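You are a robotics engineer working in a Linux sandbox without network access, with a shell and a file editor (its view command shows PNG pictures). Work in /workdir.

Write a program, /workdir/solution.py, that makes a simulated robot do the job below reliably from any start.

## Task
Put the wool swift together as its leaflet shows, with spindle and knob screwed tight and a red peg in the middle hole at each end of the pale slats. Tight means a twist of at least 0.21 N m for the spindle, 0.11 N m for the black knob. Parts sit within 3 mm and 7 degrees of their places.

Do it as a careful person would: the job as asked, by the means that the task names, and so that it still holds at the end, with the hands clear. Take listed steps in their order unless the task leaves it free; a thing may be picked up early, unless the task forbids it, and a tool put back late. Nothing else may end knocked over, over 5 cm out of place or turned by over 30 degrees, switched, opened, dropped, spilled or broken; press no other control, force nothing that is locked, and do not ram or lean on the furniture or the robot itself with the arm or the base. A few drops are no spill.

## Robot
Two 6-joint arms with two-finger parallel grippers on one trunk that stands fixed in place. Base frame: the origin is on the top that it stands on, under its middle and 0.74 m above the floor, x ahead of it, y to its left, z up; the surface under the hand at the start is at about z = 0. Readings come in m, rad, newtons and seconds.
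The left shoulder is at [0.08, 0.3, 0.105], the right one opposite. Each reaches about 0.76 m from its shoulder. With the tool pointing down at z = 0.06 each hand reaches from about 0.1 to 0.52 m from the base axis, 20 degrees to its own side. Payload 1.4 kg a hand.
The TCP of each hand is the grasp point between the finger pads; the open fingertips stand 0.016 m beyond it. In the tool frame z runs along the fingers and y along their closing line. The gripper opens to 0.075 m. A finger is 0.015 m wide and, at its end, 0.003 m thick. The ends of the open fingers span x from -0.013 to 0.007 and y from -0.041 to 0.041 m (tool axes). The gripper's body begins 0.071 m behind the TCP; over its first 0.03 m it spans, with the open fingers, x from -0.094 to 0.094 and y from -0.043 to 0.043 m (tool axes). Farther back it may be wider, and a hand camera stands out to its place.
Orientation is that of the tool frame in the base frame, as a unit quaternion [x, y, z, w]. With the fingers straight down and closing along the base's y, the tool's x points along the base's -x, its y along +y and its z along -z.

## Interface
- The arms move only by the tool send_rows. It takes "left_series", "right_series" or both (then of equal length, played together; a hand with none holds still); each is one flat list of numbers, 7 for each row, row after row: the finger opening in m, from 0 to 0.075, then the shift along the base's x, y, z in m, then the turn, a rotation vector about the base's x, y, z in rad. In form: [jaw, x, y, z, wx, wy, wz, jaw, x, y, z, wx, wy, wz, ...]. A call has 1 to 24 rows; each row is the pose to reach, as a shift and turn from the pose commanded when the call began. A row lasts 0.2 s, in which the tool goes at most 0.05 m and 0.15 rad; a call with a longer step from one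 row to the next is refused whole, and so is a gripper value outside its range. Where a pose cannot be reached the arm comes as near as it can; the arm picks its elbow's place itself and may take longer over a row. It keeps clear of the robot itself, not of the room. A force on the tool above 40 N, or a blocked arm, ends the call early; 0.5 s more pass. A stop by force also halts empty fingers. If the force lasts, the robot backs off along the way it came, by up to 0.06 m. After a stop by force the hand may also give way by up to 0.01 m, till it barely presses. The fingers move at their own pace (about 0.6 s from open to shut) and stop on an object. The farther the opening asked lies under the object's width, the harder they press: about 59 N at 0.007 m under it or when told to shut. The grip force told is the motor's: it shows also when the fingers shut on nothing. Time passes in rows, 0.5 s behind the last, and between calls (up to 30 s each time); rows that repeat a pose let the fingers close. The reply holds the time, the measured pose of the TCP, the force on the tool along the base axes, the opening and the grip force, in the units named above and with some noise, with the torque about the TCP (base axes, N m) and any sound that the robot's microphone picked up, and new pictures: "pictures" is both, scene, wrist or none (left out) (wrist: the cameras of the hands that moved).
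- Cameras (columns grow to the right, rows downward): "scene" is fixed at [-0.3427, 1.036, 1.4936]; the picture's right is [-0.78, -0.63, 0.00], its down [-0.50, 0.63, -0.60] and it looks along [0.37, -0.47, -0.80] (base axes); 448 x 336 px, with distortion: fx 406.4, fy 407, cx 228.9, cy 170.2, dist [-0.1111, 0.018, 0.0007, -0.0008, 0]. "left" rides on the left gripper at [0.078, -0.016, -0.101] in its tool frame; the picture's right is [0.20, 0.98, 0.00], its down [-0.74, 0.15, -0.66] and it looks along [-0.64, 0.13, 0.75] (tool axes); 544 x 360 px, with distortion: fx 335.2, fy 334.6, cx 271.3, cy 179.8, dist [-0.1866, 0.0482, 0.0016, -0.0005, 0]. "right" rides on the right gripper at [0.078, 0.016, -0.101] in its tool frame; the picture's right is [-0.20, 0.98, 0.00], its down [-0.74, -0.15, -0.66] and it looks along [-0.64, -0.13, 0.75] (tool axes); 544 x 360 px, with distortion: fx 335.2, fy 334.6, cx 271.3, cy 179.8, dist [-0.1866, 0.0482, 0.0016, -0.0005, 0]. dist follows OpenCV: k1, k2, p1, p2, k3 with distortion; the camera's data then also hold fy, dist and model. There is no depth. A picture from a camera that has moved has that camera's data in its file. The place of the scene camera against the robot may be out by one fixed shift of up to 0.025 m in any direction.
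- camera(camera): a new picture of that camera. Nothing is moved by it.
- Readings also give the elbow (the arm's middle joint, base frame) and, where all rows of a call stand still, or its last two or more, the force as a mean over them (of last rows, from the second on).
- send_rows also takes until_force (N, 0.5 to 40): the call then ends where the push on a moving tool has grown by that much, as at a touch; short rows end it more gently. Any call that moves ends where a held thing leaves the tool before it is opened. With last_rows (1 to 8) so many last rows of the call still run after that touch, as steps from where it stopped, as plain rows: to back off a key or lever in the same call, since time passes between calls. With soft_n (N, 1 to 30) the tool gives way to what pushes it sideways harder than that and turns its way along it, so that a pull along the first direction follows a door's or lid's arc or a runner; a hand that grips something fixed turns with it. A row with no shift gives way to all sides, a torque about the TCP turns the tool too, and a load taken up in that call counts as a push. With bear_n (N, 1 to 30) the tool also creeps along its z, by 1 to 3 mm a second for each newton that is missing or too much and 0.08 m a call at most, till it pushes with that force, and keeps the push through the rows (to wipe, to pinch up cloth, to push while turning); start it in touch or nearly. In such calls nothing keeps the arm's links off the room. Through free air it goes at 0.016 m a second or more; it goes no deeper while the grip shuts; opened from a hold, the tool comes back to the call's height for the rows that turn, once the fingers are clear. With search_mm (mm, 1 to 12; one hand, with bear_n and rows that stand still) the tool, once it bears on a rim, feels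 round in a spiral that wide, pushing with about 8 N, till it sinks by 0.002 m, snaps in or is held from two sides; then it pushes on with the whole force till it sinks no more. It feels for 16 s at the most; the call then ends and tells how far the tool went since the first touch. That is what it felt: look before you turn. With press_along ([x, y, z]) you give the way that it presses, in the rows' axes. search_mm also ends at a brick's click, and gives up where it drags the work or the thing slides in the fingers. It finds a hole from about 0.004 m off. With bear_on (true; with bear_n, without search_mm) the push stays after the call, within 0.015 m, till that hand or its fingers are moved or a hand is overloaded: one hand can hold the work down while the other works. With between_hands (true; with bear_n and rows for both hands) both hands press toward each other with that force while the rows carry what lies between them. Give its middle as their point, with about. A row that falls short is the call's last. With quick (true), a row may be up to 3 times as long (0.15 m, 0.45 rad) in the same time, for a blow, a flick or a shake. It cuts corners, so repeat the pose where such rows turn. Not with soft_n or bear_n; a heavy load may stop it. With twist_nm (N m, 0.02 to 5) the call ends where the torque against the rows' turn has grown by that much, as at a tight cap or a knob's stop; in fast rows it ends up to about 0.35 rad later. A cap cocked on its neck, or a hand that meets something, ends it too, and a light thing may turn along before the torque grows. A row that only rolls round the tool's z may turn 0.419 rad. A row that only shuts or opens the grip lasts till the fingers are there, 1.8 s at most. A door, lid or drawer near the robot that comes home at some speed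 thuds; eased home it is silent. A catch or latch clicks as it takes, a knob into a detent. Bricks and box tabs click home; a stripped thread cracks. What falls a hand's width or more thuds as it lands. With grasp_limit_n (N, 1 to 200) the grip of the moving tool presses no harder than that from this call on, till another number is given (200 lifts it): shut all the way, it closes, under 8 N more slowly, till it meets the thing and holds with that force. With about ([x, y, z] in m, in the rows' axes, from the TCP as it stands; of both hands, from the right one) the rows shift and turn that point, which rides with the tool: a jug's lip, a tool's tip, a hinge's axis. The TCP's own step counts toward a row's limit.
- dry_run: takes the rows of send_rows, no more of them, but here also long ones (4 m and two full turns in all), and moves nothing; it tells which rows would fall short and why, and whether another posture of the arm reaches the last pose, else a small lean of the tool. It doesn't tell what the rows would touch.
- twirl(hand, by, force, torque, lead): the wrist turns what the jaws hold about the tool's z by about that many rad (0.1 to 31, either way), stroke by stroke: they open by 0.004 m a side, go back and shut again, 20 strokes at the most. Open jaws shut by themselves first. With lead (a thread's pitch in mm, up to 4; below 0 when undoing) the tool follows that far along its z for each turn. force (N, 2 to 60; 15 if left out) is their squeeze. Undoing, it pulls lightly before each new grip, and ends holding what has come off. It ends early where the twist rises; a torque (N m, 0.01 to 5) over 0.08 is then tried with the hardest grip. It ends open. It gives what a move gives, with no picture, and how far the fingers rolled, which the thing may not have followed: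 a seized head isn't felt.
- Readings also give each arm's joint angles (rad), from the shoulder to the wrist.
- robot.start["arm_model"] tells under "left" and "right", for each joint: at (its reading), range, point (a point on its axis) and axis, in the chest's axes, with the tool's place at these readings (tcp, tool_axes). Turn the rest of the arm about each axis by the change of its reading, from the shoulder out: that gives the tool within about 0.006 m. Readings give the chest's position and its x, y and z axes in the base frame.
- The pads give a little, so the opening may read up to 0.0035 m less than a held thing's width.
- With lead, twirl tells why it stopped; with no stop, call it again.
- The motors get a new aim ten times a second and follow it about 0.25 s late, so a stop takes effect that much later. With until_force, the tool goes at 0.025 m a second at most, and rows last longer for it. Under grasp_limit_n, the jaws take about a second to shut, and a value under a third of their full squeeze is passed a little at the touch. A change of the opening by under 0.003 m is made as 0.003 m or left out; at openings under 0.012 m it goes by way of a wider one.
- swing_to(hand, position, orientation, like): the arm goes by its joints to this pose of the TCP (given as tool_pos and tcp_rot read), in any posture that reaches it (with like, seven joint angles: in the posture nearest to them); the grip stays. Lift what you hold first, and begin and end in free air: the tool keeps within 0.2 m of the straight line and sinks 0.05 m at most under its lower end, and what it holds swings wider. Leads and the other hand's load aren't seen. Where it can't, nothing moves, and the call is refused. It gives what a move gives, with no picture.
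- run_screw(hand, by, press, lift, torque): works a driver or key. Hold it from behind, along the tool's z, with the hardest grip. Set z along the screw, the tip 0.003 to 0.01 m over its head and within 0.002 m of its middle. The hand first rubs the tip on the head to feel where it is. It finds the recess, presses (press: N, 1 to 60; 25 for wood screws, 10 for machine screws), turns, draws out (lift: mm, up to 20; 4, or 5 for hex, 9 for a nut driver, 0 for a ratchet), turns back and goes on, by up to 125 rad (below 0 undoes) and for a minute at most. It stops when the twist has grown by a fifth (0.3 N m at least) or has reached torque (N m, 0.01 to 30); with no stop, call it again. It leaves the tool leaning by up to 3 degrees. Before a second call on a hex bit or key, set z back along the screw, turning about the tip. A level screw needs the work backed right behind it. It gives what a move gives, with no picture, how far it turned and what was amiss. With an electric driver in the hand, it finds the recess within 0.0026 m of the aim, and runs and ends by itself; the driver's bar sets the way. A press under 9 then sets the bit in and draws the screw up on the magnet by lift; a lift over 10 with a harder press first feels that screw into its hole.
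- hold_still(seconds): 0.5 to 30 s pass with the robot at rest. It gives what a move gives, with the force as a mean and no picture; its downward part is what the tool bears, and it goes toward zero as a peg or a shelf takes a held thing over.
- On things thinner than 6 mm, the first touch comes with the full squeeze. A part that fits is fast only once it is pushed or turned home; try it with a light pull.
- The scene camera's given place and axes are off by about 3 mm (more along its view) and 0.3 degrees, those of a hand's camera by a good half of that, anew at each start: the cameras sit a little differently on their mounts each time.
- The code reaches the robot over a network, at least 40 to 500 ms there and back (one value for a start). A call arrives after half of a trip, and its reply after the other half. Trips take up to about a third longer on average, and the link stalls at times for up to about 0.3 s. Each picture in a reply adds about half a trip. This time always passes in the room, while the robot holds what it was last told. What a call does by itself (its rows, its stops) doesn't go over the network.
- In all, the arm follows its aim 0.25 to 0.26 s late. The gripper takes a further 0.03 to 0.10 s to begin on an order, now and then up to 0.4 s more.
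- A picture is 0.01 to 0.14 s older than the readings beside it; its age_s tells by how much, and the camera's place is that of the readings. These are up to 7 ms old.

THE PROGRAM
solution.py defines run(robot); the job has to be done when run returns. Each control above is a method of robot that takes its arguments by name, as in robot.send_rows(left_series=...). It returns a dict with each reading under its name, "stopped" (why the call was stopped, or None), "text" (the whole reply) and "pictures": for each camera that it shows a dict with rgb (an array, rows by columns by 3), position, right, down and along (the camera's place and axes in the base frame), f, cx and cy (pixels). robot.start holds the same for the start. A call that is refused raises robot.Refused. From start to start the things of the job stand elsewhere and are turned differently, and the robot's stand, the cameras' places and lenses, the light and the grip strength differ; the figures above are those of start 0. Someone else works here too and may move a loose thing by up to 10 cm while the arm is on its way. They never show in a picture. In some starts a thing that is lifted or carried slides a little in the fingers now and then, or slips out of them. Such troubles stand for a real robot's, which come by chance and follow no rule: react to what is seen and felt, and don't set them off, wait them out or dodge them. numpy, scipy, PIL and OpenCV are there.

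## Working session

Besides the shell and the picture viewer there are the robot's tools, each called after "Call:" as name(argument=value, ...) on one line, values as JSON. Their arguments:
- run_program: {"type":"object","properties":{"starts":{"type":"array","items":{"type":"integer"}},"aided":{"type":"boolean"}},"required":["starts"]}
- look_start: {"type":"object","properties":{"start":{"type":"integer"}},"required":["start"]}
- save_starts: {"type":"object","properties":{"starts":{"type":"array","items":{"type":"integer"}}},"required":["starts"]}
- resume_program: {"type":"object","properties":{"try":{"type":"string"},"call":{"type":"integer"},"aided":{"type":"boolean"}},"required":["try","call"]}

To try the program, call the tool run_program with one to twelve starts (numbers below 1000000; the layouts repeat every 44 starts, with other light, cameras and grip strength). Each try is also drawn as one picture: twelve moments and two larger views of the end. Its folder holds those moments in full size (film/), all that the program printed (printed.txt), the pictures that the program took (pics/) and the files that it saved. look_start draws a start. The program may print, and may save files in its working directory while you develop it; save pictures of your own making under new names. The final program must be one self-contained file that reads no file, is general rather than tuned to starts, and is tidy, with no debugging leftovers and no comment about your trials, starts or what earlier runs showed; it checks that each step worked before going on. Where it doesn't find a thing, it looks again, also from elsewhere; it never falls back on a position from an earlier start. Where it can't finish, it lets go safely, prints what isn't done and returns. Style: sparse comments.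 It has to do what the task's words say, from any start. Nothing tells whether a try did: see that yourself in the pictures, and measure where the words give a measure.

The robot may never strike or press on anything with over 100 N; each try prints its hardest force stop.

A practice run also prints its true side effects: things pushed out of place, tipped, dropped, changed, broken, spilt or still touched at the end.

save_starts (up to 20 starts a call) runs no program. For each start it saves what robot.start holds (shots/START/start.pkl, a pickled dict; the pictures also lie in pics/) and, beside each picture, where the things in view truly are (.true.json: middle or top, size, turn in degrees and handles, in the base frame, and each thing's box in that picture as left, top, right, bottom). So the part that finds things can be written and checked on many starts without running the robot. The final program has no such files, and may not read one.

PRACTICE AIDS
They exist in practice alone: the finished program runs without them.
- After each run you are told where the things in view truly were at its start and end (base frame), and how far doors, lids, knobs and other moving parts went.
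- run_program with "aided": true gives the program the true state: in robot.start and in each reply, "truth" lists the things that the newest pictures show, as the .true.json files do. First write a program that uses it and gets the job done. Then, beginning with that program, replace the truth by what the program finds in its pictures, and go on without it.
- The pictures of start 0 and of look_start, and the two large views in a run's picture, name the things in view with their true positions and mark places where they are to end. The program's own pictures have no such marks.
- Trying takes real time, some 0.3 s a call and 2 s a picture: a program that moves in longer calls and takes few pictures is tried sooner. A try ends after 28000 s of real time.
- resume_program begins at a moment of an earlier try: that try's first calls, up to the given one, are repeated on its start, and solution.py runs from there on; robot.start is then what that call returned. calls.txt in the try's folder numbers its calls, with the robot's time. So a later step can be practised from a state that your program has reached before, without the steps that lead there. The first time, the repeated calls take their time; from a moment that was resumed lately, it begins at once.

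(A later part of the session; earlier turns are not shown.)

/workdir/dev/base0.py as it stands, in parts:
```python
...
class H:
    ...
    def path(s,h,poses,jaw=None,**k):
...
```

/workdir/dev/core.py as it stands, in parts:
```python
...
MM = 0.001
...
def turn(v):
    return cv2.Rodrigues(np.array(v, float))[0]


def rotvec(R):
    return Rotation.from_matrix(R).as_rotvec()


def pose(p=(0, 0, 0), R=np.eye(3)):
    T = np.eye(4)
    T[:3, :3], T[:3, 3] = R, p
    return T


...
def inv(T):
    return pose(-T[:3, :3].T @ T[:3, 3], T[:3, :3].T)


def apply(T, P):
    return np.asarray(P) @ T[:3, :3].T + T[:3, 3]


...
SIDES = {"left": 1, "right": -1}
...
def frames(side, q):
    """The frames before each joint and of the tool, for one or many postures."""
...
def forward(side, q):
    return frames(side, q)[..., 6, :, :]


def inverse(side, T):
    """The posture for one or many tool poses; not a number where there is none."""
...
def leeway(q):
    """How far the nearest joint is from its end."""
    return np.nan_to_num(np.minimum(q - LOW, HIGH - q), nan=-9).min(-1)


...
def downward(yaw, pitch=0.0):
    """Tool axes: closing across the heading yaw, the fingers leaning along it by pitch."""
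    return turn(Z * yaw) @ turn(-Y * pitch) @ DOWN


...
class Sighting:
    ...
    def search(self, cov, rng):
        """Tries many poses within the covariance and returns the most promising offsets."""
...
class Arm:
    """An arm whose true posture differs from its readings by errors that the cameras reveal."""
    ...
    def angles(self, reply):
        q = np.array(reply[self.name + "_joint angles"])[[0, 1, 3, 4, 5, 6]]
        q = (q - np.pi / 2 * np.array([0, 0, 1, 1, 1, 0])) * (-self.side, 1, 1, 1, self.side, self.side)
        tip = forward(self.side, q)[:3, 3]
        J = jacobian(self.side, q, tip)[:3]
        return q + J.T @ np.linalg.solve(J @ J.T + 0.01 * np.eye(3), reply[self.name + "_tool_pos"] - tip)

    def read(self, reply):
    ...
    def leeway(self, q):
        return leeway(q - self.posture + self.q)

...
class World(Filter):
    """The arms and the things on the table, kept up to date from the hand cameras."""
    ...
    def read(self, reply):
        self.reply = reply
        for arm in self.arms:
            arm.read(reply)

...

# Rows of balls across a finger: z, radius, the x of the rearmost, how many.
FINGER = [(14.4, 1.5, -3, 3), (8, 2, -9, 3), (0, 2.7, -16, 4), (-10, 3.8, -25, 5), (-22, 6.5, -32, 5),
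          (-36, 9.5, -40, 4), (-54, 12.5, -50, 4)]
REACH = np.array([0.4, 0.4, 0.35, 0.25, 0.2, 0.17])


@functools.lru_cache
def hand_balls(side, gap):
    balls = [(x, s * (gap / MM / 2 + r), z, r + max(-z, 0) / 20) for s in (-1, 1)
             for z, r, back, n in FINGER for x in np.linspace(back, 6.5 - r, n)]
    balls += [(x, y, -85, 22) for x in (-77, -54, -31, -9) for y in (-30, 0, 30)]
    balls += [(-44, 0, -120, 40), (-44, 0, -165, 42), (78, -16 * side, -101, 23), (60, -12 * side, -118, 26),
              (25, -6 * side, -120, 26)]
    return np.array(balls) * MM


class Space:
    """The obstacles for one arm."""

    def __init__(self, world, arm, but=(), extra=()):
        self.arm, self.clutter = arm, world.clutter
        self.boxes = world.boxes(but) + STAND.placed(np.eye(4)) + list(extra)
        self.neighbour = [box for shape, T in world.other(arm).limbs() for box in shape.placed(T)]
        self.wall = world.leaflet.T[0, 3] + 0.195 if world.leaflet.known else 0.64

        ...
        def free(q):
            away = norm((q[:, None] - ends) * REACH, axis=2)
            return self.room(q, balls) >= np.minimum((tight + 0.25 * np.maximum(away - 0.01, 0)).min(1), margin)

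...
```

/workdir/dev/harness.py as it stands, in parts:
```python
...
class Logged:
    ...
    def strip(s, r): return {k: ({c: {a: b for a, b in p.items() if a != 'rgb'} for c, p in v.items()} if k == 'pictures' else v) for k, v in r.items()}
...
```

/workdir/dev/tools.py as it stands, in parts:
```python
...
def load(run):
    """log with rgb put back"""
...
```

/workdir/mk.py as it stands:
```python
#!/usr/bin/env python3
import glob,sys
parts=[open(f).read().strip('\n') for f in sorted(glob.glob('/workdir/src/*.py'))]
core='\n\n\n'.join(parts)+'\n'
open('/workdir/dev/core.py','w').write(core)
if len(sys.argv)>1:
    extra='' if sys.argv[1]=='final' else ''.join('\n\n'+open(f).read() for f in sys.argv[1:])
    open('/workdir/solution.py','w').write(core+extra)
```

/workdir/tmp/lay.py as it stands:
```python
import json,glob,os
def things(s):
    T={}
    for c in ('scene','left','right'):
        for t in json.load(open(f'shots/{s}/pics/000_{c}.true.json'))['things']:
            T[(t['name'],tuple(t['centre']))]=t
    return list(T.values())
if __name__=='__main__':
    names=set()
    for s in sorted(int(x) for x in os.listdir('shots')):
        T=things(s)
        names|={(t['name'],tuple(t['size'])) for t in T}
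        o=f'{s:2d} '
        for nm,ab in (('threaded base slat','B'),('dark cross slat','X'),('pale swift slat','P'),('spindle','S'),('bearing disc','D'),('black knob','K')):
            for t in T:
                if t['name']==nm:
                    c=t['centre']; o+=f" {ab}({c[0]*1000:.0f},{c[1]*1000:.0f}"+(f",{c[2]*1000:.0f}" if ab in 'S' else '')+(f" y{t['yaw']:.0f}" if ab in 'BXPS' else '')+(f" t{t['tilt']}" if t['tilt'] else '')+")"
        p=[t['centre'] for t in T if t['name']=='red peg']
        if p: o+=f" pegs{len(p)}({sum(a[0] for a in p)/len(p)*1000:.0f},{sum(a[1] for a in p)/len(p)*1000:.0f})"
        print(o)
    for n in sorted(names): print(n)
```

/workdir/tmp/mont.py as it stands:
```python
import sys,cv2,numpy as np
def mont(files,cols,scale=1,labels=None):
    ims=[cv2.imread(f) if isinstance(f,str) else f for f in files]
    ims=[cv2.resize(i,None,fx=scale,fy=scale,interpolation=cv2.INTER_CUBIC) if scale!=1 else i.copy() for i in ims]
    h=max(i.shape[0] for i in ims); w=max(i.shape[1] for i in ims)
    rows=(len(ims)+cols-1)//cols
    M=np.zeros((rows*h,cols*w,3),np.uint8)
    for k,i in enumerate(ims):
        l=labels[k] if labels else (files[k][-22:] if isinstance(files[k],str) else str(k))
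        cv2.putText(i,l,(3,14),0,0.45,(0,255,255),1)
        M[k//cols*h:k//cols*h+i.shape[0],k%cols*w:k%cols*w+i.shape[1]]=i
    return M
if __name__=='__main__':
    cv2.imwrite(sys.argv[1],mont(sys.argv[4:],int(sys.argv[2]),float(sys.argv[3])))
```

View /workdir/tmp/a.png

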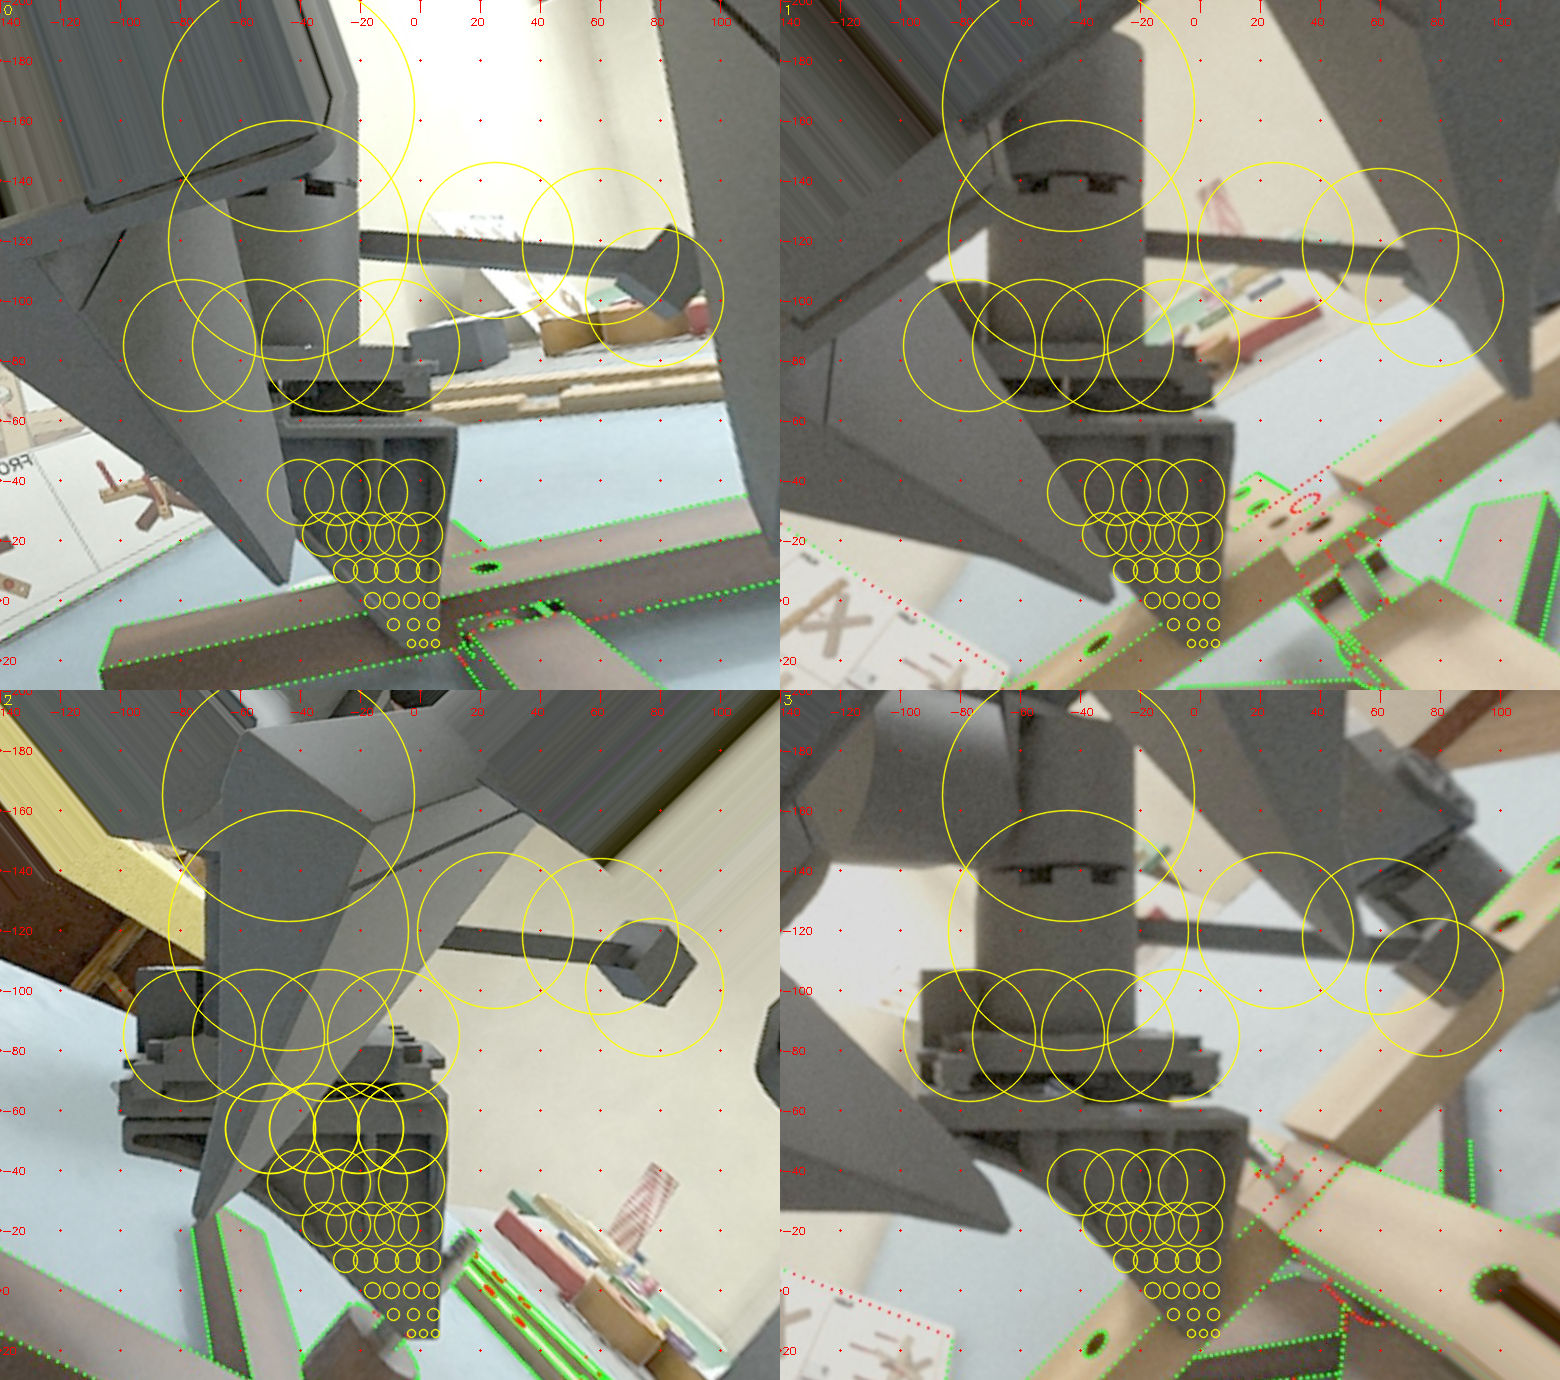

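```bash
cd /workdir && python3 - <<'E'
import re
s=open('src/07_plan.py').read()
a=s.index('# Rows of balls'); b=s.index('class Space')
s=s[:a]+'''# Rows of balls across a finger: z, radius, the x of the rearmost, how many.
FINGER = [(14.4, 1.5, -4, 3), (8, 2, -10, 3), (0, 2.7, -17, 4), (-10, 3.8, -25, 5), (-22, 6.5, -34, 5),
          (-37, 9.5, -52, 5), (-57, 12, -84, 6)]
REACH = np.array([0.4, 0.4, 0.35, 0.25, 0.2, 0.17])


@functools.lru_cache
def hand_balls(side, gap):
    balls = [(x, s * (gap / MM / 2 + r), z, r + max(-z, 0) / 20) for s in (-1, 1)
             for z, r, back, n in FINGER for x in np.linspace(back, 6.5 - r, n)]
    balls += [(x, y, -80, 22) for x in (-77, -54, -31, -9) for y in (-30, 0, 30)]
    balls += [(-50, 0, -115, 42), (-44, 0, -165, 38), (80, -16 * side, -108, 23), (50, -12 * side, -114, 18),
              (18, -6 * side, -117, 20)]
    return np.array(balls) * MM


'''+s[b:]
open('src/07_plan.py','w').write(s)
E
./mk.py; cat > tmp/q5.py <<'E'
import pickle,sys,glob,numpy as np
sys.path.insert(0,'dev')
from core import *
np.set_printoptions(precision=3,suppress=True,linewidth=170)
def q_of(r,name):
    side=SIDES[name]; q=np.array(r[name+'_joint angles'])[[0,1,3,4,5,6]]
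    return (q-np.pi/2*np.array([0,0,1,1,1,0]))*(-side,1,1,1,side,side)
def balls(r,name):
    F=frames(SIDES[name],q_of(r,name)); B=hand_balls(SIDES[name],round(r[name+'_finger_gap'],3))
    P=np.vstack([apply(F[6],B[:,:3]),apply(F[3],np.outer(np.arange(6)*-0.05,X))]); return P,np.r_[B[:,3],np.full(6,.048)],F,B
def seg(a,b): return np.linspace(a,b,30)
def info(r):
    P,rp,F,B=balls(r,'left');Q,rq,G,C=balls(r,'right')
    D=norm(P[:,None]-Q[None],axis=2)-rp[:,None]-rq; i,j=np.unravel_index(D.argmin(),D.shape)
    ax=norm(seg(F[5,:3,3],F[6,:3,3])[:,None]-seg(G[5,:3,3],G[6,:3,3])[None],axis=2)
    return D.min(),ax.min(),np.unravel_index(ax.argmin(),ax.shape),(B[i]*1000 if i<len(B) else i-len(B)),(C[j]*1000 if j<len(C) else j-len(C))
for d in sorted(glob.glob('runs/0[012]*')):
    try: L=pickle.load(open(d+'/log.pkl','rb'))
    except Exception: continue
    best=[]
    for n,e in enumerate(L):
        r=e[-1]
        if not isinstance(r,dict) or 'left_joint angles' not in r: continue
        if 'other arm' in r.get('text',''): print(d,n,'FIRED',*info(r),r['text'].split('short by')[1][:25].strip())
        else: best.append((info(r)[0],n))
    if best and min(best)[0]<0.08: n=min(best)[1]; print(d,n,'ok',*info(L[n][-1]))
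E
python3 tmp/q5.py 2>&1 | sed 's/np.int64//g; s/\(\.[0-9][0-9][0-9]\)[0-9]*/\1/g' | cut -c1-200
```

```text
runs/018_start3 11 ok 0.062 0.124 ((29), (29)) [-84.   -13.5  -57.    14.85] [-84.    27.   -57.    14.85]
runs/019_start3 1 FIRED 0.052 0.159 ((29), (4)) [-84.    13.5  -57.    14.85] 0 0.001 m and 0.175 rad)
r
runs/019_start3 0 ok 0.064 0.167 ((29), (5)) [-84.    13.5  -57.    14.85] 0
runs/020_start3 0 ok 0.064 0.167 ((29), (5)) [-84.    13.5  -57.    14.85] 0
runs/022_start3 21 ok 0.064 0.171 ((29), (19)) [-52.    47.   -37.    11.35] [-77.  30. -80.  22.]
runs/023_start1 364 FIRED 0.059 0.138 ((13), (29)) [-77. -30. -80.  22.] [-34.  -44.  -22.    7.6] 0.004 m and 0.0 rad)
rig
runs/023_start1 88 ok 0.035 0.145 ((29), (29)) [-84.    49.5  -57.    14.85] [-84.    16.5  -57.    14.85]
runs/023_start21 106 FIRED 0.058 0.148 ((12), (29)) 0 [-77.   0. -80.  22.] 0.008 m and 0.035 rad)
r
runs/023_start21 117 FIRED 0.014 0.117 ((15), (29)) [ -44.    0. -165.   38.] [-84.   -49.5  -57.    14.85] 0.004 m and 0.017 rad)
r
runs/023_start21 133 FIRED 0.014 0.119 ((13), (29)) 0 [-84.   -49.5  -57.    14.85] 0.004 m and 0.017 rad)
r
runs/023_start21 183 FIRED 0.042 0.134 ((15), (29)) [ -44.    0. -165.   38.] [-84.   -49.5  -57.    14.85] 0.005 m and 0.07 rad)
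ri
runs/023_start21 192 FIRED 0.059 0.136 ((15), (29)) [ -50.    0. -115.   42.] [-84.   -49.5  -57.    14.85] 0.01 m and 0.035 rad)
ri
runs/023_start21 120 ok 0.008 0.118 ((17), (29)) [ -44.    0. -165.   38.] [-84.   -49.5  -57.    14.85]
runs/023_start3 51 ok 0.052 0.139 ((20), (29)) [  50.  -12. -114.   18.] [-84.    49.5  -57.    14.85]
runs/023_start8 399 FIRED 0.044 0.133 ((15), (29)) [-84.   -31.5  -57.    14.85] [-4.  39.  14.4  1.5] 0.005 m and 0.017 rad)
r
runs/023_start8 401 FIRED 0.043 0.133 ((14), (29)) [-84.   -31.5  -57.    14.85] [-4.  39.  14.4  1.5] 0.012 m and 0.0 rad)
rig
runs/023_start8 403 FIRED 0.043 0.132 ((14), (29)) [-84.   -31.5  -57.    14.85] [-4.  39.  14.4  1.5] 0.012 m and 0.0 rad)
rig
runs/023_start8 405 FIRED 0.043 0.132 ((14), (29)) [-84.   -31.5  -57.    14.85] [-4.  39.  14.4  1.5] 0.011 m and 0.0 rad)
rig
runs/023_start8 407 FIRED 0.043 0.132 ((14), (29)) [-84.   -31.5  -57.    14.85] [-4.  39.  14.4  1.5] 0.012 m and 0.0 rad)
rig
runs/023_start8 409 FIRED 0.043 0.132 ((14), (29)) [-84.   -31.5  -57.    14.85] [-4.  39.  14.4  1.5] 0.011 m and 0.0 rad)
rig
runs/023_start8 411 FIRED 0.043 0.132 ((14), (29)) [-84.   -31.5  -57.    14.85] [-4.  39.  14.4  1.5] 0.012 m and 0.0 rad)
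rig
runs/023_start8 413 FIRED 0.042 0.132 ((14), (29)) [-84.   -31.5  -57.    14.85] [-4.  39.  14.4  1.5] 0.012 m and 0.0 rad)
rig
runs/023_start8 86 ok 0.027 0.123 ((16), (29)) [ -44.    0. -165.   38.] [-84.   -49.5  -57.    14.85]
```

```bash
cd /workdir && cat > dev/g1.py <<'E'
def main(robot):
    world = World(robot.start); rng = np.random.default_rng(1); out = []
    def axis(side, q):
        F = frames(side, q)
        return np.vstack([np.linspace(F[5, :3, 3], F[6, :3, 3], 12), np.linspace(F[2, :3, 3], F[3, :3, 3], 12), np.linspace(F[3, :3, 3], F[5, :3, 3], 4)])
    def dist(a, b): return norm(axis(1, a)[:, None] - axis(-1, b)[None], axis=2).min()
    def sample(side, p):
        for _ in range(300):
            T = pose(p, downward(rng.uniform(-np.pi, np.pi), rng.uniform(-0.4, 1.0))); q = inverse(side, T)
            if leeway(q) > 0.1: return q
    while len(out) < 260:
        p = rng.uniform((0.18, -0.12, 0.03), (0.36, 0.15, 0.16))
        a = sample(1, p); b = sample(-1, p + rng.uniform((-0.06, -0.06, 0), (0.06, 0.0, 0.12)))
        if a is None or b is None or dist(a, b) > 0.085: continue
        far = np.linspace(b, b + (-0.9, -0.2, 0, 0, 0, 0), 60); far = far[leeway(far) > 0.05]
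        d = np.array([dist(a, q) for q in far])
        if d.max() < 0.2: continue
        i = np.argmax(d > 0.2); j = np.flatnonzero(d[:i] < 0.09)[-1]
        QR = np.vstack([np.linspace(world.arms[1].q, far[i], 4)[1:], [far[i]] * 2, np.linspace(far[i], far[j], 20)[1:]])
        QL = np.vstack([np.linspace(world.arms[0].q, a, 6)[1:], [a] * 19])
        series = {}
        for arm, Q in zip(world.arms, (QL, QR)):
            s = forward(arm.side, arm.q)
            series[arm.name + '_series'] = [float(v) for T in forward(arm.side, Q) for v in (0.075, *(T - s)[:3, 3], *rotvec(T[:3, :3] @ s[:3, :3].T))]
        try: r = robot.robot.dry_run(**series)
        except robot.Refused as e: r = {'text': 'REFUSED ' + str(e)}
        out.append((QL, QR, r['text']))
    pickle.dump(out, open('guard.pkl', 'wb'))
E
./mk.py dev/harness.py dev/g1.py
```

```text
(no output)
```

Call:
run_program(starts=[3])

```text
start 3: the program ran to its end; ended at 122 s after 260 calls; force stops 0; side effects: none; picture: runs/024_start3/film.png
truly, at the start (base frame, m): threaded base slat middle [0.387, 0.028, 0.009], turned 30.0 degrees; dark cross slat middle [0.335, 0.175, 0.009], turned 177.0 degrees; pale swift slat middle [0.381, 0.313, 0.009], turned 178.0 degrees; pale swift slat middle [0.283, 0.413, 0.009], turned -167.0 degrees; red peg middle [0.411, -0.261, 0.065], turned 90.0 degrees; red peg middle [0.468, -0.262, 0.065], turned 88.0 degrees; red peg middle [0.409, -0.321, 0.065], turned 88.0 degrees; red peg middle [0.466, -0.322, 0.065], turned 88.0 degrees; bearing disc middle [0.352, -0.452, 0.005], turned -68.0 degrees; bearing disc middle [0.498, -0.13, 0.005], turned 100.0 degrees; spindle middle [0.297, -0.28, 0.016], turned -179.0 degrees; black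 knob middle [0.216, -0.306, 0.014], turned 119.0 degrees; peg block middle [0.409, -0.291, 0.013], turned -92.0 degrees; wool swift leaflet middle [0.643, -0.016, 0.133], turned -88.0 degrees; turned column middle [0.463, -0.62, 0.04], turned 90.0 degrees
truly, at the end (base frame, m): threaded base slat middle [0.387, 0.028, 0.009], turned 30.0 degrees; dark cross slat middle [0.335, 0.175, 0.009], turned 177.0 degrees; pale swift slat middle [0.381, 0.313, 0.009], turned 178.0 degrees; pale swift slat middle [0.283, 0.413, 0.009], turned -167.0 degrees; red peg middle [0.411, -0.261, 0.065], turned 90.0 degrees; red peg middle [0.468, -0.262, 0.065], turned 88.0 degrees; red peg middle [0.409, -0.321, 0.065], turned 88.0 degrees; red peg middle [0.466, -0.322, 0.065], turned 88.0 degrees; bearing disc middle [0.352, -0.452, 0.005], turned -68.0 degrees; bearing disc middle [0.498, -0.13, 0.005], turned 100.0 degrees; spindle middle [0.297, -0.28, 0.016], turned -179.0 degrees; black knob middle [0.216, -0.306, 0.014], turned 119.0 degrees; peg block middle [0.409, -0.291, 0.013], turned -92.0 degrees; wool swift leaflet middle [0.643, -0.016, 0.133], turned -88.0 degrees; turned column middle [0.463, -0.62, 0.04], turned 90.0 degrees
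```

```bash
cd /workdir && python3 - <<'E'
import pickle,re
G=pickle.load(open('runs/024_start3/guard.pkl','rb'))
for g in G[:5]: print([l[:420] for l in g[2].split('\n') if not l.startswith(('left_','right_','chest'))][:4]); print()
print(sum('other arm' in g[2] for g in G), sum('REFUSED' in g[2] for g in G))
E
```

```text
['every row is in reach']

['right hand would fall short: row 12, 13, 14, 15, 16, 17, 18, 19, 20, 21, 22, 23, 24 (row 12: the arm would meet the other arm; short by 0.005 m and 0.017 rad; another posture of the arm reaches the last pose)']

['right hand would fall short: row 14, 15, 16, 17, 18, 19, 20, 21, 22, 23, 24 (row 14: the arm would meet the other arm; short by 0.003 m and 0.0 rad; another posture of the arm reaches the last pose)']

['every row is in reach']

['right hand would fall short: row 21, 22, 23, 24 (row 21: the arm would meet the other arm; short by 0.005 m and 0.017 rad; another posture of the arm reaches the last pose)']

178 0
```

```bash
cd /workdir && cat > tmp/g2.py <<'E'
import pickle,re,sys
sys.path.insert(0,'dev')
from core import *
from scipy.optimize import least_squares
np.set_printoptions(precision=3,suppress=True,linewidth=170)
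G=pickle.load(open('runs/024_start3/guard.pkl','rb'))
hit=[];free=[]
for QL,QR,t in G:
    m=re.search(r'right hand would fall short: row [^(]*\(row (\d+): the arm would meet the other arm',t)
    if m and 'left hand' not in t:
        k=int(m.group(1))
        if k>6: hit.append((QL[k-1],(QR[k-1]+QR[k-2])/2))
    elif 'every row' in t: free.append((QL[-1],QR[-1]))
print(len(hit),len(free))
def pts(side,q):
    F=frames(side,q)
    return F
def segs(F,p):
    # hand capsule from a to b in tool frame, forearm
    h=np.linspace(apply(F[6],(p[0],0,p[1])),apply(F[6],(p[2],0,p[3])),25)
    f=np.linspace(F[2,:3,3],F[3,:3,3],25); w=np.linspace(F[3,:3,3],F[5,:3,3],8)
    return np.vstack([h,f,w]),np.r_[np.linspace(p[4],p[5],25),np.full(25,p[6]),np.full(8,p[7])]
def D(pair,p):
    P,a=segs(pair[0],p);Q,b=segs(pair[1],p); return (norm(P[:,None]-Q[None],axis=2)-a[:,None]-b).min()
H=[(pts(1,a),pts(-1,b)) for a,b in hit];Fr=[(pts(1,a),pts(-1,b)) for a,b in free]
def res(p): return np.r_[[D(h,p) for h in H],[min(D(f,p),0) for f in Fr]]
p=least_squares(res,[-.044,-.166,-.01,0,.06,.06,.06,.06],loss='soft_l1',f_scale=.005,x_scale=.01).x
r=res(p);print(p,np.percentile(r[:len(H)],[0,2,10,50,90,98,100]),np.percentile(r[len(H):],[0,5,20]))
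def balls(side,F):
    B=hand_balls(side,.075); return np.vstack([apply(F[6],B[:,:3]),apply(F[3],np.outer(np.arange(6)*-0.05,X))]),np.r_[B[:,3],np.full(6,.048)]
def DB(h):
    P,a=balls(1,h[0]);Q,b=balls(-1,h[1]);return (norm(P[:,None]-Q[None],axis=2)-a[:,None]-b).min()
print('balls',np.percentile([DB(h) for h in H],[0,2,10,50,90,98,100]),np.percentile([DB(h) for h in Fr],[0,10,50]))
E
python3 tmp/g2.py
```

```text
166 82
[-0.054 -0.165 -0.013 -0.048  0.074  0.055  0.06   0.07 ] [-0.04  -0.033 -0.021  0.011  0.037  0.049  0.056] [-0.05  -0.024 -0.015]
balls [-0.031 -0.027 -0.018  0.019  0.05   0.059  0.062] [-0.041 -0.028 -0.016]
```

```bash
cd /workdir && cat >> tmp/g2.py <<'E'
def segs(F,p):
    h=apply(F[6],np.array([(p[0],0,p[1]),(p[3],0,p[4]),(p[6],0,p[7])]))
    f=np.linspace(F[2,:3,3],F[3,:3,3],12); w=np.linspace(F[3,:3,3],F[5,:3,3],3)
    return np.vstack([h,f,w]),np.r_[p[2],p[5],p[8],np.full(12,p[9]),np.full(3,p[10])]
best=None
rng=np.random.default_rng(0)
for k in range(5):
    s=least_squares(res,np.array([-.044,-.12,.06,-.04,-.06,.06,0,0,.04,.05,.05])+rng.normal(0,.015,11),loss='soft_l1',f_scale=.005,x_scale=.01,max_nfev=40)
    r=res(s.x);print(s.x,np.percentile(r[:len(H)],[0,2,10,50,90,98,100]),np.percentile(r[len(H):],[0,5,20]))
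for h in sorted(H,key=DB)[-8:]+sorted(H,key=DB)[:4]:
    P,a=balls(1,h[0]);Q,b=balls(-1,h[1]);M=norm(P[:,None]-Q[None],axis=2)-a[:,None]-b;i,j=np.unravel_index(M.argmin(),M.shape)
    print(round(M.min(),3),apply(inv(h[0][6]),P[i]),apply(inv(h[1][6]),Q[j]))
E
python3 tmp/g2.py | tail -17
```

```text
[-0.06  -0.176  0.074 -0.033 -0.089  0.066  0.089  0.017 -0.002  0.031  0.064] [-0.047 -0.031 -0.023  0.009  0.031  0.041  0.056] [-0.048 -0.026 -0.018]
[-0.043 -0.155  0.057 -0.032 -0.088  0.064  0.026  0.006  0.031  0.048  0.075] [-0.041 -0.032 -0.024  0.011  0.034  0.045  0.047] [-0.059 -0.023 -0.015]
[-0.032 -0.093  0.066 -0.018 -0.053  0.049  0.019 -0.007  0.033  0.047  0.075] [-0.041 -0.032 -0.024  0.011  0.035  0.046  0.048] [-0.059 -0.022 -0.014]
[-0.049 -0.14   0.071 -0.023 -0.104  0.03  -0.013 -0.046  0.055  0.079  0.058] [-0.043 -0.036 -0.02   0.009  0.039  0.047  0.057] [-0.068 -0.023 -0.014]
[-0.048 -0.142  0.071  0.084 -0.06   0.003 -0.019 -0.049  0.054  0.079  0.031] [-0.043 -0.038 -0.02   0.008  0.035  0.044  0.053] [-0.067 -0.022 -0.015]
0.056 [-0.044  0.    -0.165] [-0.068  0.049 -0.057]
0.057 [-0.077  0.03  -0.08 ] [-0.01   0.04   0.008]
0.058 [-0.044  0.    -0.165] [-0.006  0.049 -0.057]
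0.059 [-0.044  0.    -0.165] [-0.006  0.05  -0.057]
0.059 [-0.044 -0.    -0.165] [-0.006  0.049 -0.057]
0.06 [-0.046 -0.002 -0.24 ] [-0.006  0.05  -0.057]
0.06 [-0.05  -0.    -0.115] [-0.084  0.049 -0.057]
0.062 [-0.044  0.    -0.165] [-0.084  0.049 -0.057]
-0.031 [-0.077  0.    -0.08 ] [-0.077 -0.03  -0.08 ]
-0.03 [ 0.08  -0.016 -0.108] [-0.009  0.03  -0.08 ]
-0.028 [-0.077  0.03  -0.08 ] [-0.053  0.049 -0.057]
-0.028 [-0.05   0.    -0.115] [ 0.08   0.016 -0.108]
```

```bash
cd /workdir && cat > tmp/q6.py <<'E'
import pickle,sys,glob,numpy as np
sys.path.insert(0,'dev')
from core import *
np.set_printoptions(precision=0,suppress=True,linewidth=190,formatter={'float':lambda v:'%5.0f'%v})
d,name,a,b=sys.argv[1],sys.argv[2],int(sys.argv[3]),int(sys.argv[4]); side=SIDES[name]
L=pickle.load(open(d+'/log.pkl','rb'))
class A: pass
arm=A();arm.name=name;arm.side=side
aim=None;last=None
for n,(nm,k,r) in enumerate(L[:b+1]):
    if name+'_joint angles' not in r: continue
    q=Arm.angles(arm,r)
    if aim is None: aim=forward(side,q)
    rows=np.array(k.get(name+'_series',[])).reshape(-1,7)
    T=[pose(aim[:3,3]+w[1:4],turn(w[4:])@aim[:3,:3]) for w in rows]
    Q=inverse(side,np.array([aim]+T))
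    if T: aim=T[-1]
    if r['stopped'] or 'out of reach' in r.get('text',''): aim=forward(side,q)
    if n>=a and T:
        far=Q[np.abs(Q-Q[-1]).argmax(0),np.arange(6)]-Q[-1]
        print(n,len(T),'cmd',(Q[-1]-Q[0])*1000,' from',far*1000,' moved',(q-last)*1000,' q-cmd',(q-Q[-1])*1000)
    last=q
E
python3 tmp/q6.py runs/023_start1 left 343 363;python3 tmp/q6.py runs/023_start1 left 394 404
```

```text
343 3 cmd [  -93     8    41    25    10    71]  from [   93    -8   -41   -25   -10   -71]  moved [  -88    12    34    27     9    72]  q-cmd [   13   -12    -6   -12   -13   -23]
347 3 cmd [   -6   -43    35   -70     4     4]  from [    6    43   -35    70    -4    -4]  moved [   -6   -11    26   -38     5    13]  q-cmd [   12    21   -14    22   -11   -13]
350 6 cmd [    7    11    34     1    -7    11]  from [   -7   -58   -34   -65     7   -52]  moved [   -1   -32    30   -45     4     1]  q-cmd [    3   -22   -18   -23     0   -23]
351 6 cmd [   -1    14   -22    16    11   -13]  from [    1   -61    22   -70   -44    13]  moved [    0    10   -10     5   -11    -0]  q-cmd [    5   -26    -6   -35   -21   -10]
352 6 cmd [    0    13   -10    17     5    -0]  from [   -0   -62    10   -72   -45    -1]  moved [   -6    14   -14    15     9     6]  q-cmd [   -1   -24   -10   -37   -17    -3]
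353 6 cmd [    6   -21    28   -25    -9    13]  from [  -36    21   -71    25     9   -51]  moved [   -8    -4     4     3     3    12]  q-cmd [  -16    -7   -34    -9    -5    -4]
354 6 cmd [   10    -4    10     2     3   -12]  from [  -46     4   -72    -2    -3   -48]  moved [   14    -7     7    -0   -14   -14]  q-cmd [  -12   -10   -37   -11   -22    -6]
355 6 cmd [   10    28   -24    28   -14    -9]  from [  -45   -64    24   -70    14   -48]  moved [    7     6    -6     7   -12    -5]  q-cmd [  -15   -32   -18   -32   -21    -2]
356 8 cmd [  -13   -13    39   -19    13    -2]  from [   13   -68   -75   -67   -43   -50]  moved [    0     3    36   -17    18    -7]  q-cmd [   -2   -17   -22   -30   -16    -7]
357 7 cmd [    0   -23   -18   -11    -9     5]  from [   -1   -62    18   -72     9   -49]  moved [    0   -18     3    -7     0    -4]  q-cmd [   -2   -13    -1   -26    -6   -16]
358 6 cmd [    0    -8     3    -7    -0     5]  from [   -0   -61    -3   -72     1   -50]  moved [    1    -3     1    -1     1     4]  q-cmd [   -1    -8    -3   -20    -5   -17]
359 7 cmd [    1    -5     1    -6     5   -16]  from [   -1   -61    -1   -72   -45    16]  moved [   -1    -6     0    -1     0    -2]  q-cmd [   -3   -10    -4   -15   -10    -3]
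360 4 cmd [   -1    26     0   -15    -7    -2]  from [    1   -26    -0    15     7     2]  moved [   -0    28    -0    -7    -3     2]  q-cmd [   -2    -8    -4    -7    -6     1]
361 4 cmd [   -0    15    31   -44   -15    17]  from [    0   -15   -31    44    15   -17]  moved [   -1    11    28   -35    -2     1]  q-cmd [   -3   -12    -7     3     7   -15]
362 5 cmd [   -1     7    43   -51    10     0]  from [    1    -7   -43    51   -10   -14]  moved [   -1     3    21   -25     3    -0]  q-cmd [   -3   -17   -29    29    -0   -15]
363 6 cmd [  -14     8    32   -40    -9     1]  from [   14   -10   -32    40    12   -15]  moved [   -6    -3    12   -17     2     2]  q-cmd [    5   -27   -49    52    11   -14]
395 7 cmd [  -10   -33    66   -38    20     9]  from [   10   -62   -66   -62   -52    -9]  moved [    1   -45    29   -56   -17    -4]  q-cmd [   -5   -15   -15   -21   -16     1]
396 6 cmd [    0    19   -18    22     7    -4]  from [   -0   -20    18   -62   -58     4]  moved [   -2    11   -11    13     2     2]  q-cmd [   -8   -23    -8   -30   -22     7]
397 6 cmd [   14   -28    30   -22   -20     2]  from [  -40    28   -64    22    20    -2]  moved [   10    -1     7     2   -23     7]  q-cmd [  -11     4   -31    -6   -25    12]
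398 6 cmd [   -9    -1    11     1    12    12]  from [    9     1   -68    -1   -59   -53]  moved [   -5    -0    31    -6    28     3]  q-cmd [   -7     5   -12   -14    -9     3]
399 6 cmd [   -5    -0    -4    -6    -3   -11]  from [    5     0   -67     6   -58   -51]  moved [   -1     0    -4    -0    -7   -15]  q-cmd [   -3     5   -12    -8   -13    -1]
400 6 cmd [   -1    13   -16    12   -17     2]  from [    1   -66    16   -63    17   -51]  moved [   -2    11    -1     3    -0     3]  q-cmd [   -5     3     2   -17     4     1]
401 7 cmd [   -2   -15    -1    -5    -0   -13]  from [    2   -64     1   -64     0    13]  moved [   -1   -21     0    -1     0    -2]  q-cmd [   -4    -4     4   -13     5    12]
402 6 cmd [   -1   -22    -0    -4     0    -2]  from [    1    22     1   -64    -0     2]  moved [   -1    -2     1    -2    -0    -1]  q-cmd [   -3    17     5   -11     4    13]
403 6 cmd [   -1    -2     1    -2    21    17]  from [    1     2    -1   -63   -60   -50]  moved [    0    -1    -1    -2    10     3]  q-cmd [   -2    18     3   -11    -7    -1]
404 4 cmd [    0    57     0   -15   -15   -13]  from [   -0   -57    -0    15    15    13]  moved [   -2    32    -1    -0    -5    -0]  q-cmd [   -4    -7     2     3     3    13]
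```

```bash
cd /workdir && cat > tmp/q7.py <<'E'
import pickle,sys,glob,numpy as np
np.set_printoptions(precision=3,suppress=True,linewidth=190)
from scipy.spatial.transform import Rotation
for d in sorted(glob.glob('runs/0[12]*')):
    try: L=pickle.load(open(d+'/log.pkl','rb'))
    except Exception: continue
    for n,e in enumerate(L):
        r=e[-1]
        if isinstance(r,dict) and r.get('stopped') and 'left the tool' in r['stopped']:
            name='left' if 'left hand' in r['stopped'] else 'right'
            rows=np.array(e[1][name+'_series']).reshape(-1,7); p=[x[-1] for x in L[:n] if name+'_tool_pos' in x[-1]][-1]
            print(d,n,r['stopped'][:18],'of',len(rows),'from',p[name+'_tool_pos'],'at',r[name+'_tool_pos'],'gap',r[name+'_finger_gap'],r[name+'_grasp_force'],'step',np.linalg.norm(np.diff(rows[:,1:4],axis=0),axis=1).max().round(3),'zmax',rows[:,3].max().round(3), Rotation.from_quat(r[name+'_tcp_rot']).as_matrix()[2])
E
python3 tmp/q7.py; grep -n "TROUBLE\|located\|DONE\|hold " runs/023_start21/dbg.txt | cut -c1-150
```

```text
runs/023_start1 329 stopped in row 10  of 24 from [0.3737, 0.5856, 0.0409] at [0.4243, 0.3684, 0.1498] gap 0.0 44.2 step 0.028 zmax 0.141 [-0.261  0.014 -0.965]
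runs/023_start1 788 stopped in row 24  of 24 from [0.2724, 0.0781, 0.1126] at [0.3882, 0.4967, 0.0423] gap 0.0 43.7 step 0.042 zmax 0.131 [-0.703  0.027 -0.711]
runs/023_start21 49 stopped in row 5 ( of 5 from [0.1323, 0.1788, 0.0212] at [0.1306, 0.183, 0.0476] gap 0.0 0.1 step 0.01 zmax 0.036 [-0.247  0.03  -0.969]
runs/023_start21 63 stopped in row 1 ( of 24 from [0.3113, 0.4397, 0.0459] at [0.3123, 0.4406, 0.0511] gap 0.0 36.9 step 0.032 zmax 0.183 [-0.197  0.074 -0.978]
13: 21    28 DONE survey
31: 49   104 TROUBLE stopped in row 5 (left hand): the held thing left the tool; the commanded pose is now the measured one
34: 51   106 hold left [-2.09  0.   19.29] 0.2 0.054
43: 63   126 TROUBLE stopped in row 1 (left hand): the held thing left the tool; the commanded pose is now the measured one
50: 71   137 located base slat [316.17 432.12   0.  ]
53: 71   137 hold left [25.94  0.   19.32] 0.6 0.054
62: 91   181 DONE base slat
66: 91   181 hold left [33.   0.  18.5] 0.0 0.054
75:106   208 TROUBLE a pose was out of reach
87:117   219 TROUBLE a pose was out of reach
88:122   230 TROUBLE there is no free way for the left arm
99:133   250 TROUBLE a pose was out of reach
103:144   273 hold left [52.91  0.   19.29] 0.2 0.054
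110:152   282 TROUBLE there is no free way for the left arm
143:183   342 TROUBLE a pose was out of reach
144:187   353 TROUBLE there is no free way for the left arm
147:192   369 TROUBLE a pose was out of reach
```

```bash
cd /workdir && cat tmp/mock.py tmp/tw.py | cut -c1-260; cat dev/tools.py | cut -c1-200; ls runs/023_start3 | grep ck; tail -12 runs/023_start3/dbg.txt | cut -c1-220
```

```text
from tw import *
import core,traceback
VERB=os.environ.get('V')
class MD(Driver):
    def __init__(s,w):
        s.world=w; s.rows=0; s.low=9
        for a in w.arms: a.jaw=0.075; a.gap=0.075; a.force=a.torque=[0,0,1]
    def call(s,*a,**k): pass
    def follow(s,paths,touching=False,push=0,**k):
        for a,p in paths.items():
            s.rows+=len(p)+5; a.q=np.array(p[-1])-a.bend(np.array(p[-1]))
            if a.jaw: a.gap=a.jaw
            a.shift(0)
    def jaws(s,a,o):
        a.jaw=o; a.gap=o or (0.031 if s.screwing else a.hold.grasp.width)
class MB(Builder):
    def __init__(s,w):
        s.world=w; s.driver=MD(w); s.site=None; s.tried=[]; s.log=[]; s.pics=0; s.driver.screwing=False
    def note(s,*a):
        if VERB and a[0] not in ('seen','sink','settle','align','entry','  turned','tighten','grip','stroke'): print('  ',*a)
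        if a[0]=='TROUBLE': s.log.append('T:'+str(a[1]))
    def done(s,w): s.tried=[]
    def look(s,a): s.pics+=1; return {b:1 for b in s.world.bodies()}
    def move(s,b,h,seat): s.log.append('relay '+b.name); super().move(b,h,seat)
    def watch(s,a,*r,**k):
        x=super().watch(a,*r,**k)
        if x is None: s.log.append('noview')
        return x
    def screw(s,b,seat):
        s.driver.screwing=(b,seat); s.n=0
        try: super().screw(b,seat)
        finally: s.driver.screwing=False; s.log.append(f'{s.n}strokes')
    def wind(s,a,axis,angles,*r,**k):
        if s.driver.screwing:
            b,seat=s.driver.screwing; left=(b.local-seat.local)[2,3]/LEAD; s.n+=1
            if left<angles[-1]: super().wind(a,axis,[max(left,0.01)]); return False
        return super().wind(a,axis,angles,*r,**k)
def fill(w):
    rng=np.random.default_rng(1)
    for b in [w.spindle,*w.discs,w.knob]:
        while not b.known:
            T=flat(rng.uniform(0.1,0.45),rng.uniform(-0.35,0.1),rng.uniform(0,6))@b.shape.rests[0]
            sp=Space(w,w.arms[0])
            if sp.distance(apply(T,b.shape.balls[:,:3]),sp.boxes).min()>0.03: b.reset(None,T,spread(1,1))
def restore(path):
    SH={k:v for k,v in vars(core).items() if isinstance(v,Shape)}
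    class U(pickle.Unpickler):
        def persistent_load(s,p): return {'shape':SH,'class':vars(core),'robot':{'':None},'none':{'':None}}[p[0]][p[1]]
    return U(open(path,'rb')).load()[1]
if __name__=='__main__':
    import io,contextlib
    for s in sys.argv[1:]:
        if s.isdigit(): w=truth_world(int(s)); fill(w)
        else:
            w=restore(s).world
            for a in w.arms: a.q=rest_posture(a); a.shift(0)
        j=MB(w); t=time.time()
        try:
            with contextlib.redirect_stdout(sys.stdout if VERB else io.StringIO()): j.build()
            r='ok'
        except Trouble as e: r='FAIL '+str(e)
        except Exception: r=traceback.format_exc()[-700:]
        L=[f'{k}x{len(list(g))}' if False else k for k,g in itertools.groupby(j.log)]
        print(s,r,f'{time.time()-t:.0f}s rows {j.driver.rows} pics {j.pics}',L,flush=True)
import sys; sys.path.insert(0,'/workdir/dev')
from tools import *
import os; os.chdir('/workdir')
from lay import things
def truth_world(s):
    w=World(pickle.load(open(f'shots/{s}/start.pkl','rb'))); T=things(s); w.trace=[]
    for a in w.arms: a.q=rest_posture(a); a.shift(0)
    by=lambda n:[t for t in T if t['name']==n]
    F=lambda t,z=0:flat(*t['centre'][:2],t['yaw']*DEG,z); sd=spread(1,1)
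    for t in by('threaded base slat'): w.base.reset(None,F(t),sd)
    for t in by('dark cross slat'): w.cross.reset(None,F(t),sd)
    for t in by('pale swift slat'): (w.upper if t['tilt']>90 else w.lower).reset(None,F(t),sd)
    for t,b in zip(by('bearing disc'),w.discs): b.reset(None,F(t),sd)
    for t in by('black knob'): w.knob.reset(None,F(t),sd)
    P=by('red peg'); c=np.mean([t['centre'] for t in P],0); yaw=(P[0]['yaw']-90)*DEG
    w.block.reset(None,flat(c[0],c[1],yaw)@flat(-0.03,0),sd)
    for p,h in zip(w.pegs,BLOCK_PEGS): p.reset(w.block,h,sd)
    for t in by('spindle'):
        if t['tilt']>45: w.spindle.reset(None,F(t)@flat(-0.016,0)@SPINDLE.rests[0],sd)
        else: w.spindle.reset(w.block,BLOCK_SPINDLE,sd)
    L=by('wool swift leaflet')
    x,y=(L[0]['centre'][:2] if L else (0.64,c[1]+0.28))
    w.leaflet.reset(None,flat(x-0.097,y)@LEAFLET.rests[0],sd)
    w.heights=np.zeros(TABLE[::2,::2].shape[:2])
    for t in T:
        if 'reel' in t['name'] or 'column' in t['name']: w.heights[norm(TABLE[::2,::2,:2]-t['centre'][:2],axis=2)<0.022]=t['size'][2]+0.01
    w.tidy(); return w
def sketch(w,site,size=330):
    im=np.full((size*82//156,size,3),255,np.uint8); k=size/1.56
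    px=lambda P:np.round(np.c_[(0.84-P[:,1])*k,(0.76-P[:,0])*k]*8).astype(np.int32)
    def poly(shape,T,col,fill=True):
        for b in shape.boxes:
            if b[6]>0 and abs(T[2,2])>0.9: cv2.circle(im,tuple(px(apply(T,b[None,:3]))[0]),int(b[3]*k*8),col,-1,cv2.LINE_AA,3); continue
            h=cv2.convexHull(px(apply(T,b[:3]+b[3:6]*np.array(list(itertools.product((-1,1),repeat=3))))))
            cv2.fillConvexPoly(im,h,col,cv2.LINE_AA,3) if fill else cv2.polylines(im,[h],True,col,1,cv2.LINE_AA,3)
    C={'dark':(30,60,110),'pale':(120,200,230),'white':(200,200,200),'black':(0,0,0),'red':(0,0,255)}
    poly(STAND,np.eye(4),(150,150,150))
    for p in TABLE[::2,::2][w.heights>0]: cv2.circle(im,tuple(px(p[None])[0]),8,(0,200,0),-1,8,3)
    for b in [w.block]+[b for b in w.bodies() if b is not w.block]: poly(b.shape,b.T,C[b.shape.colour],b is not w.base)
    if site is not None:
        for b,T in laid_out(w,site).items():
            if not len(b.shape.flanks): poly(b.shape,T,(255,0,0) if b.shape.colour=='dark' else (255,0,255),False)
    return im
def report(w,site):
    poses,order,gone,ghost,o=laid_out(w,site),leaflet_order(w),[],[],[]
    for b,T in poses.items():
        pl=ratings(w,b,T,HOVER+(order[b].depth if b in order else LIFT),gone,ghost)
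        H=sorted([h for c in (w.pegs if b.shape is PEG else [b]) if c.known for h in holds(w,b,ratings(w,c,c.T,LIFT,gone,ghost),pl)],key=lambda h:h.cost)
        o.append(b.name[:2]+(f'{H[0].arm.name[0]}{H[0].cost:.1f}' if H else '?' if not b.known else '--' if np.isfinite(min(r[0].min() for r in pl)) else 'XX'))
        ghost,gone=ghost+b.shape.placed(T),gone+[b]*(b.shape is not PEG)
    return ' '.join(o)
if __name__=='__main__':
    ims=[]; S=[int(a) for a in sys.argv[1:]] or [s for s in range(44) if s!=23]
    for s in S:
        w=truth_world(s); t=time.time(); site=choose_site(w); t=time.time()-t
        way=[b.name[:3] for b,v in in_the_way(w,np.array([(*site[:2,3],heading(site))])).items() if v[0]]
        print(s,f'{t:.0f}s n{len(w.trace)} ({site[0,3]*1000:.0f},{site[1,3]*1000:.0f},{heading(site)/DEG:.0f}) {min(c for _,_,c in w.trace):.0f}',report(w,site),way,flush=True)
        ims.append(sketch(w,site))
    cv2.imwrite(f'tmp/site{S[0]}.png',mont(ims,4,labels=[str(s) for s in S]))
import sys,glob,json,pickle,time
sys.path[:0]=['/workdir/dev','/workdir/tmp']
from core import *
from mont import mont
np.set_printoptions(precision=3,suppress=True,linewidth=170)
def load(run):
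    """log with rgb put back"""
    L=pickle.load(open(run+'/log.pkl','rb'))
    files={c:sorted(glob.glob(f'{run}/pics/*_{c}.png')) for c in ('left','right','scene')}
    for n,k,r in L:
        for c,p in r.get('pictures',{}).items():
            f=files[c].pop(0); p['file']=f
            if 'rgb' not in p: p['rgb']=cv2.imread(f)[...,::-1].copy()
    return L
def draw(view,fits,scale=2,gamma=0.8):
    im=cv2.resize((255*(np.clip(view.image,0,255)/255)**gamma).astype(np.uint8)[...,::-1].copy(),None,fx=scale,fy=scale,interpolation=cv2.INTER_CUBIC)
    for f in fits:
        if f is None: continue
        for u,w in zip(f.u,getattr(f,'hits',np.zeros(len(f.u)))): cv2.circle(im,tuple(np.round(((u+.5)*scale-.5)*8).astype(int)),5,(0,255,0) if w>.5 else (0,0,255),-1,cv2.LINE_AA,3)
    return im
def qof(r,h):
    s=SIDES[h]; j=np.array(r[h+'_joint angles'])
    return (j[[0,1,3,4,5,6]]-np.pi/2*np.array([0,0,1,1,1,0]))*(-s,1,1,1,s,s)
ck_21.pkl
ck_39.pkl
ck_76.pkl
 79   212 fetch spindle inf inf
 79   212 TROUBLE the spindle cannot be taken to its place
 80   221 fetch spindle inf inf
 80   221 TROUBLE the spindle cannot be taken to its place
 81   232 fetch spindle inf inf
 81   232 TROUBLE the spindle cannot be taken to its place
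 82   242 fetch spindle inf inf
 82   242 TROUBLE the spindle cannot be taken to its place
 83   254 fetch spindle inf inf
 83   254 TROUBLE the spindle cannot be taken to its place
 83   254 run:2230 | main:2239 | build:2161 | persist:1972 | persist:1967 | install:2064 | fetch:2024 <run_path>.Trouble: the spindle cannot be taken to its place
 83   254 real 473 cpu 110
```

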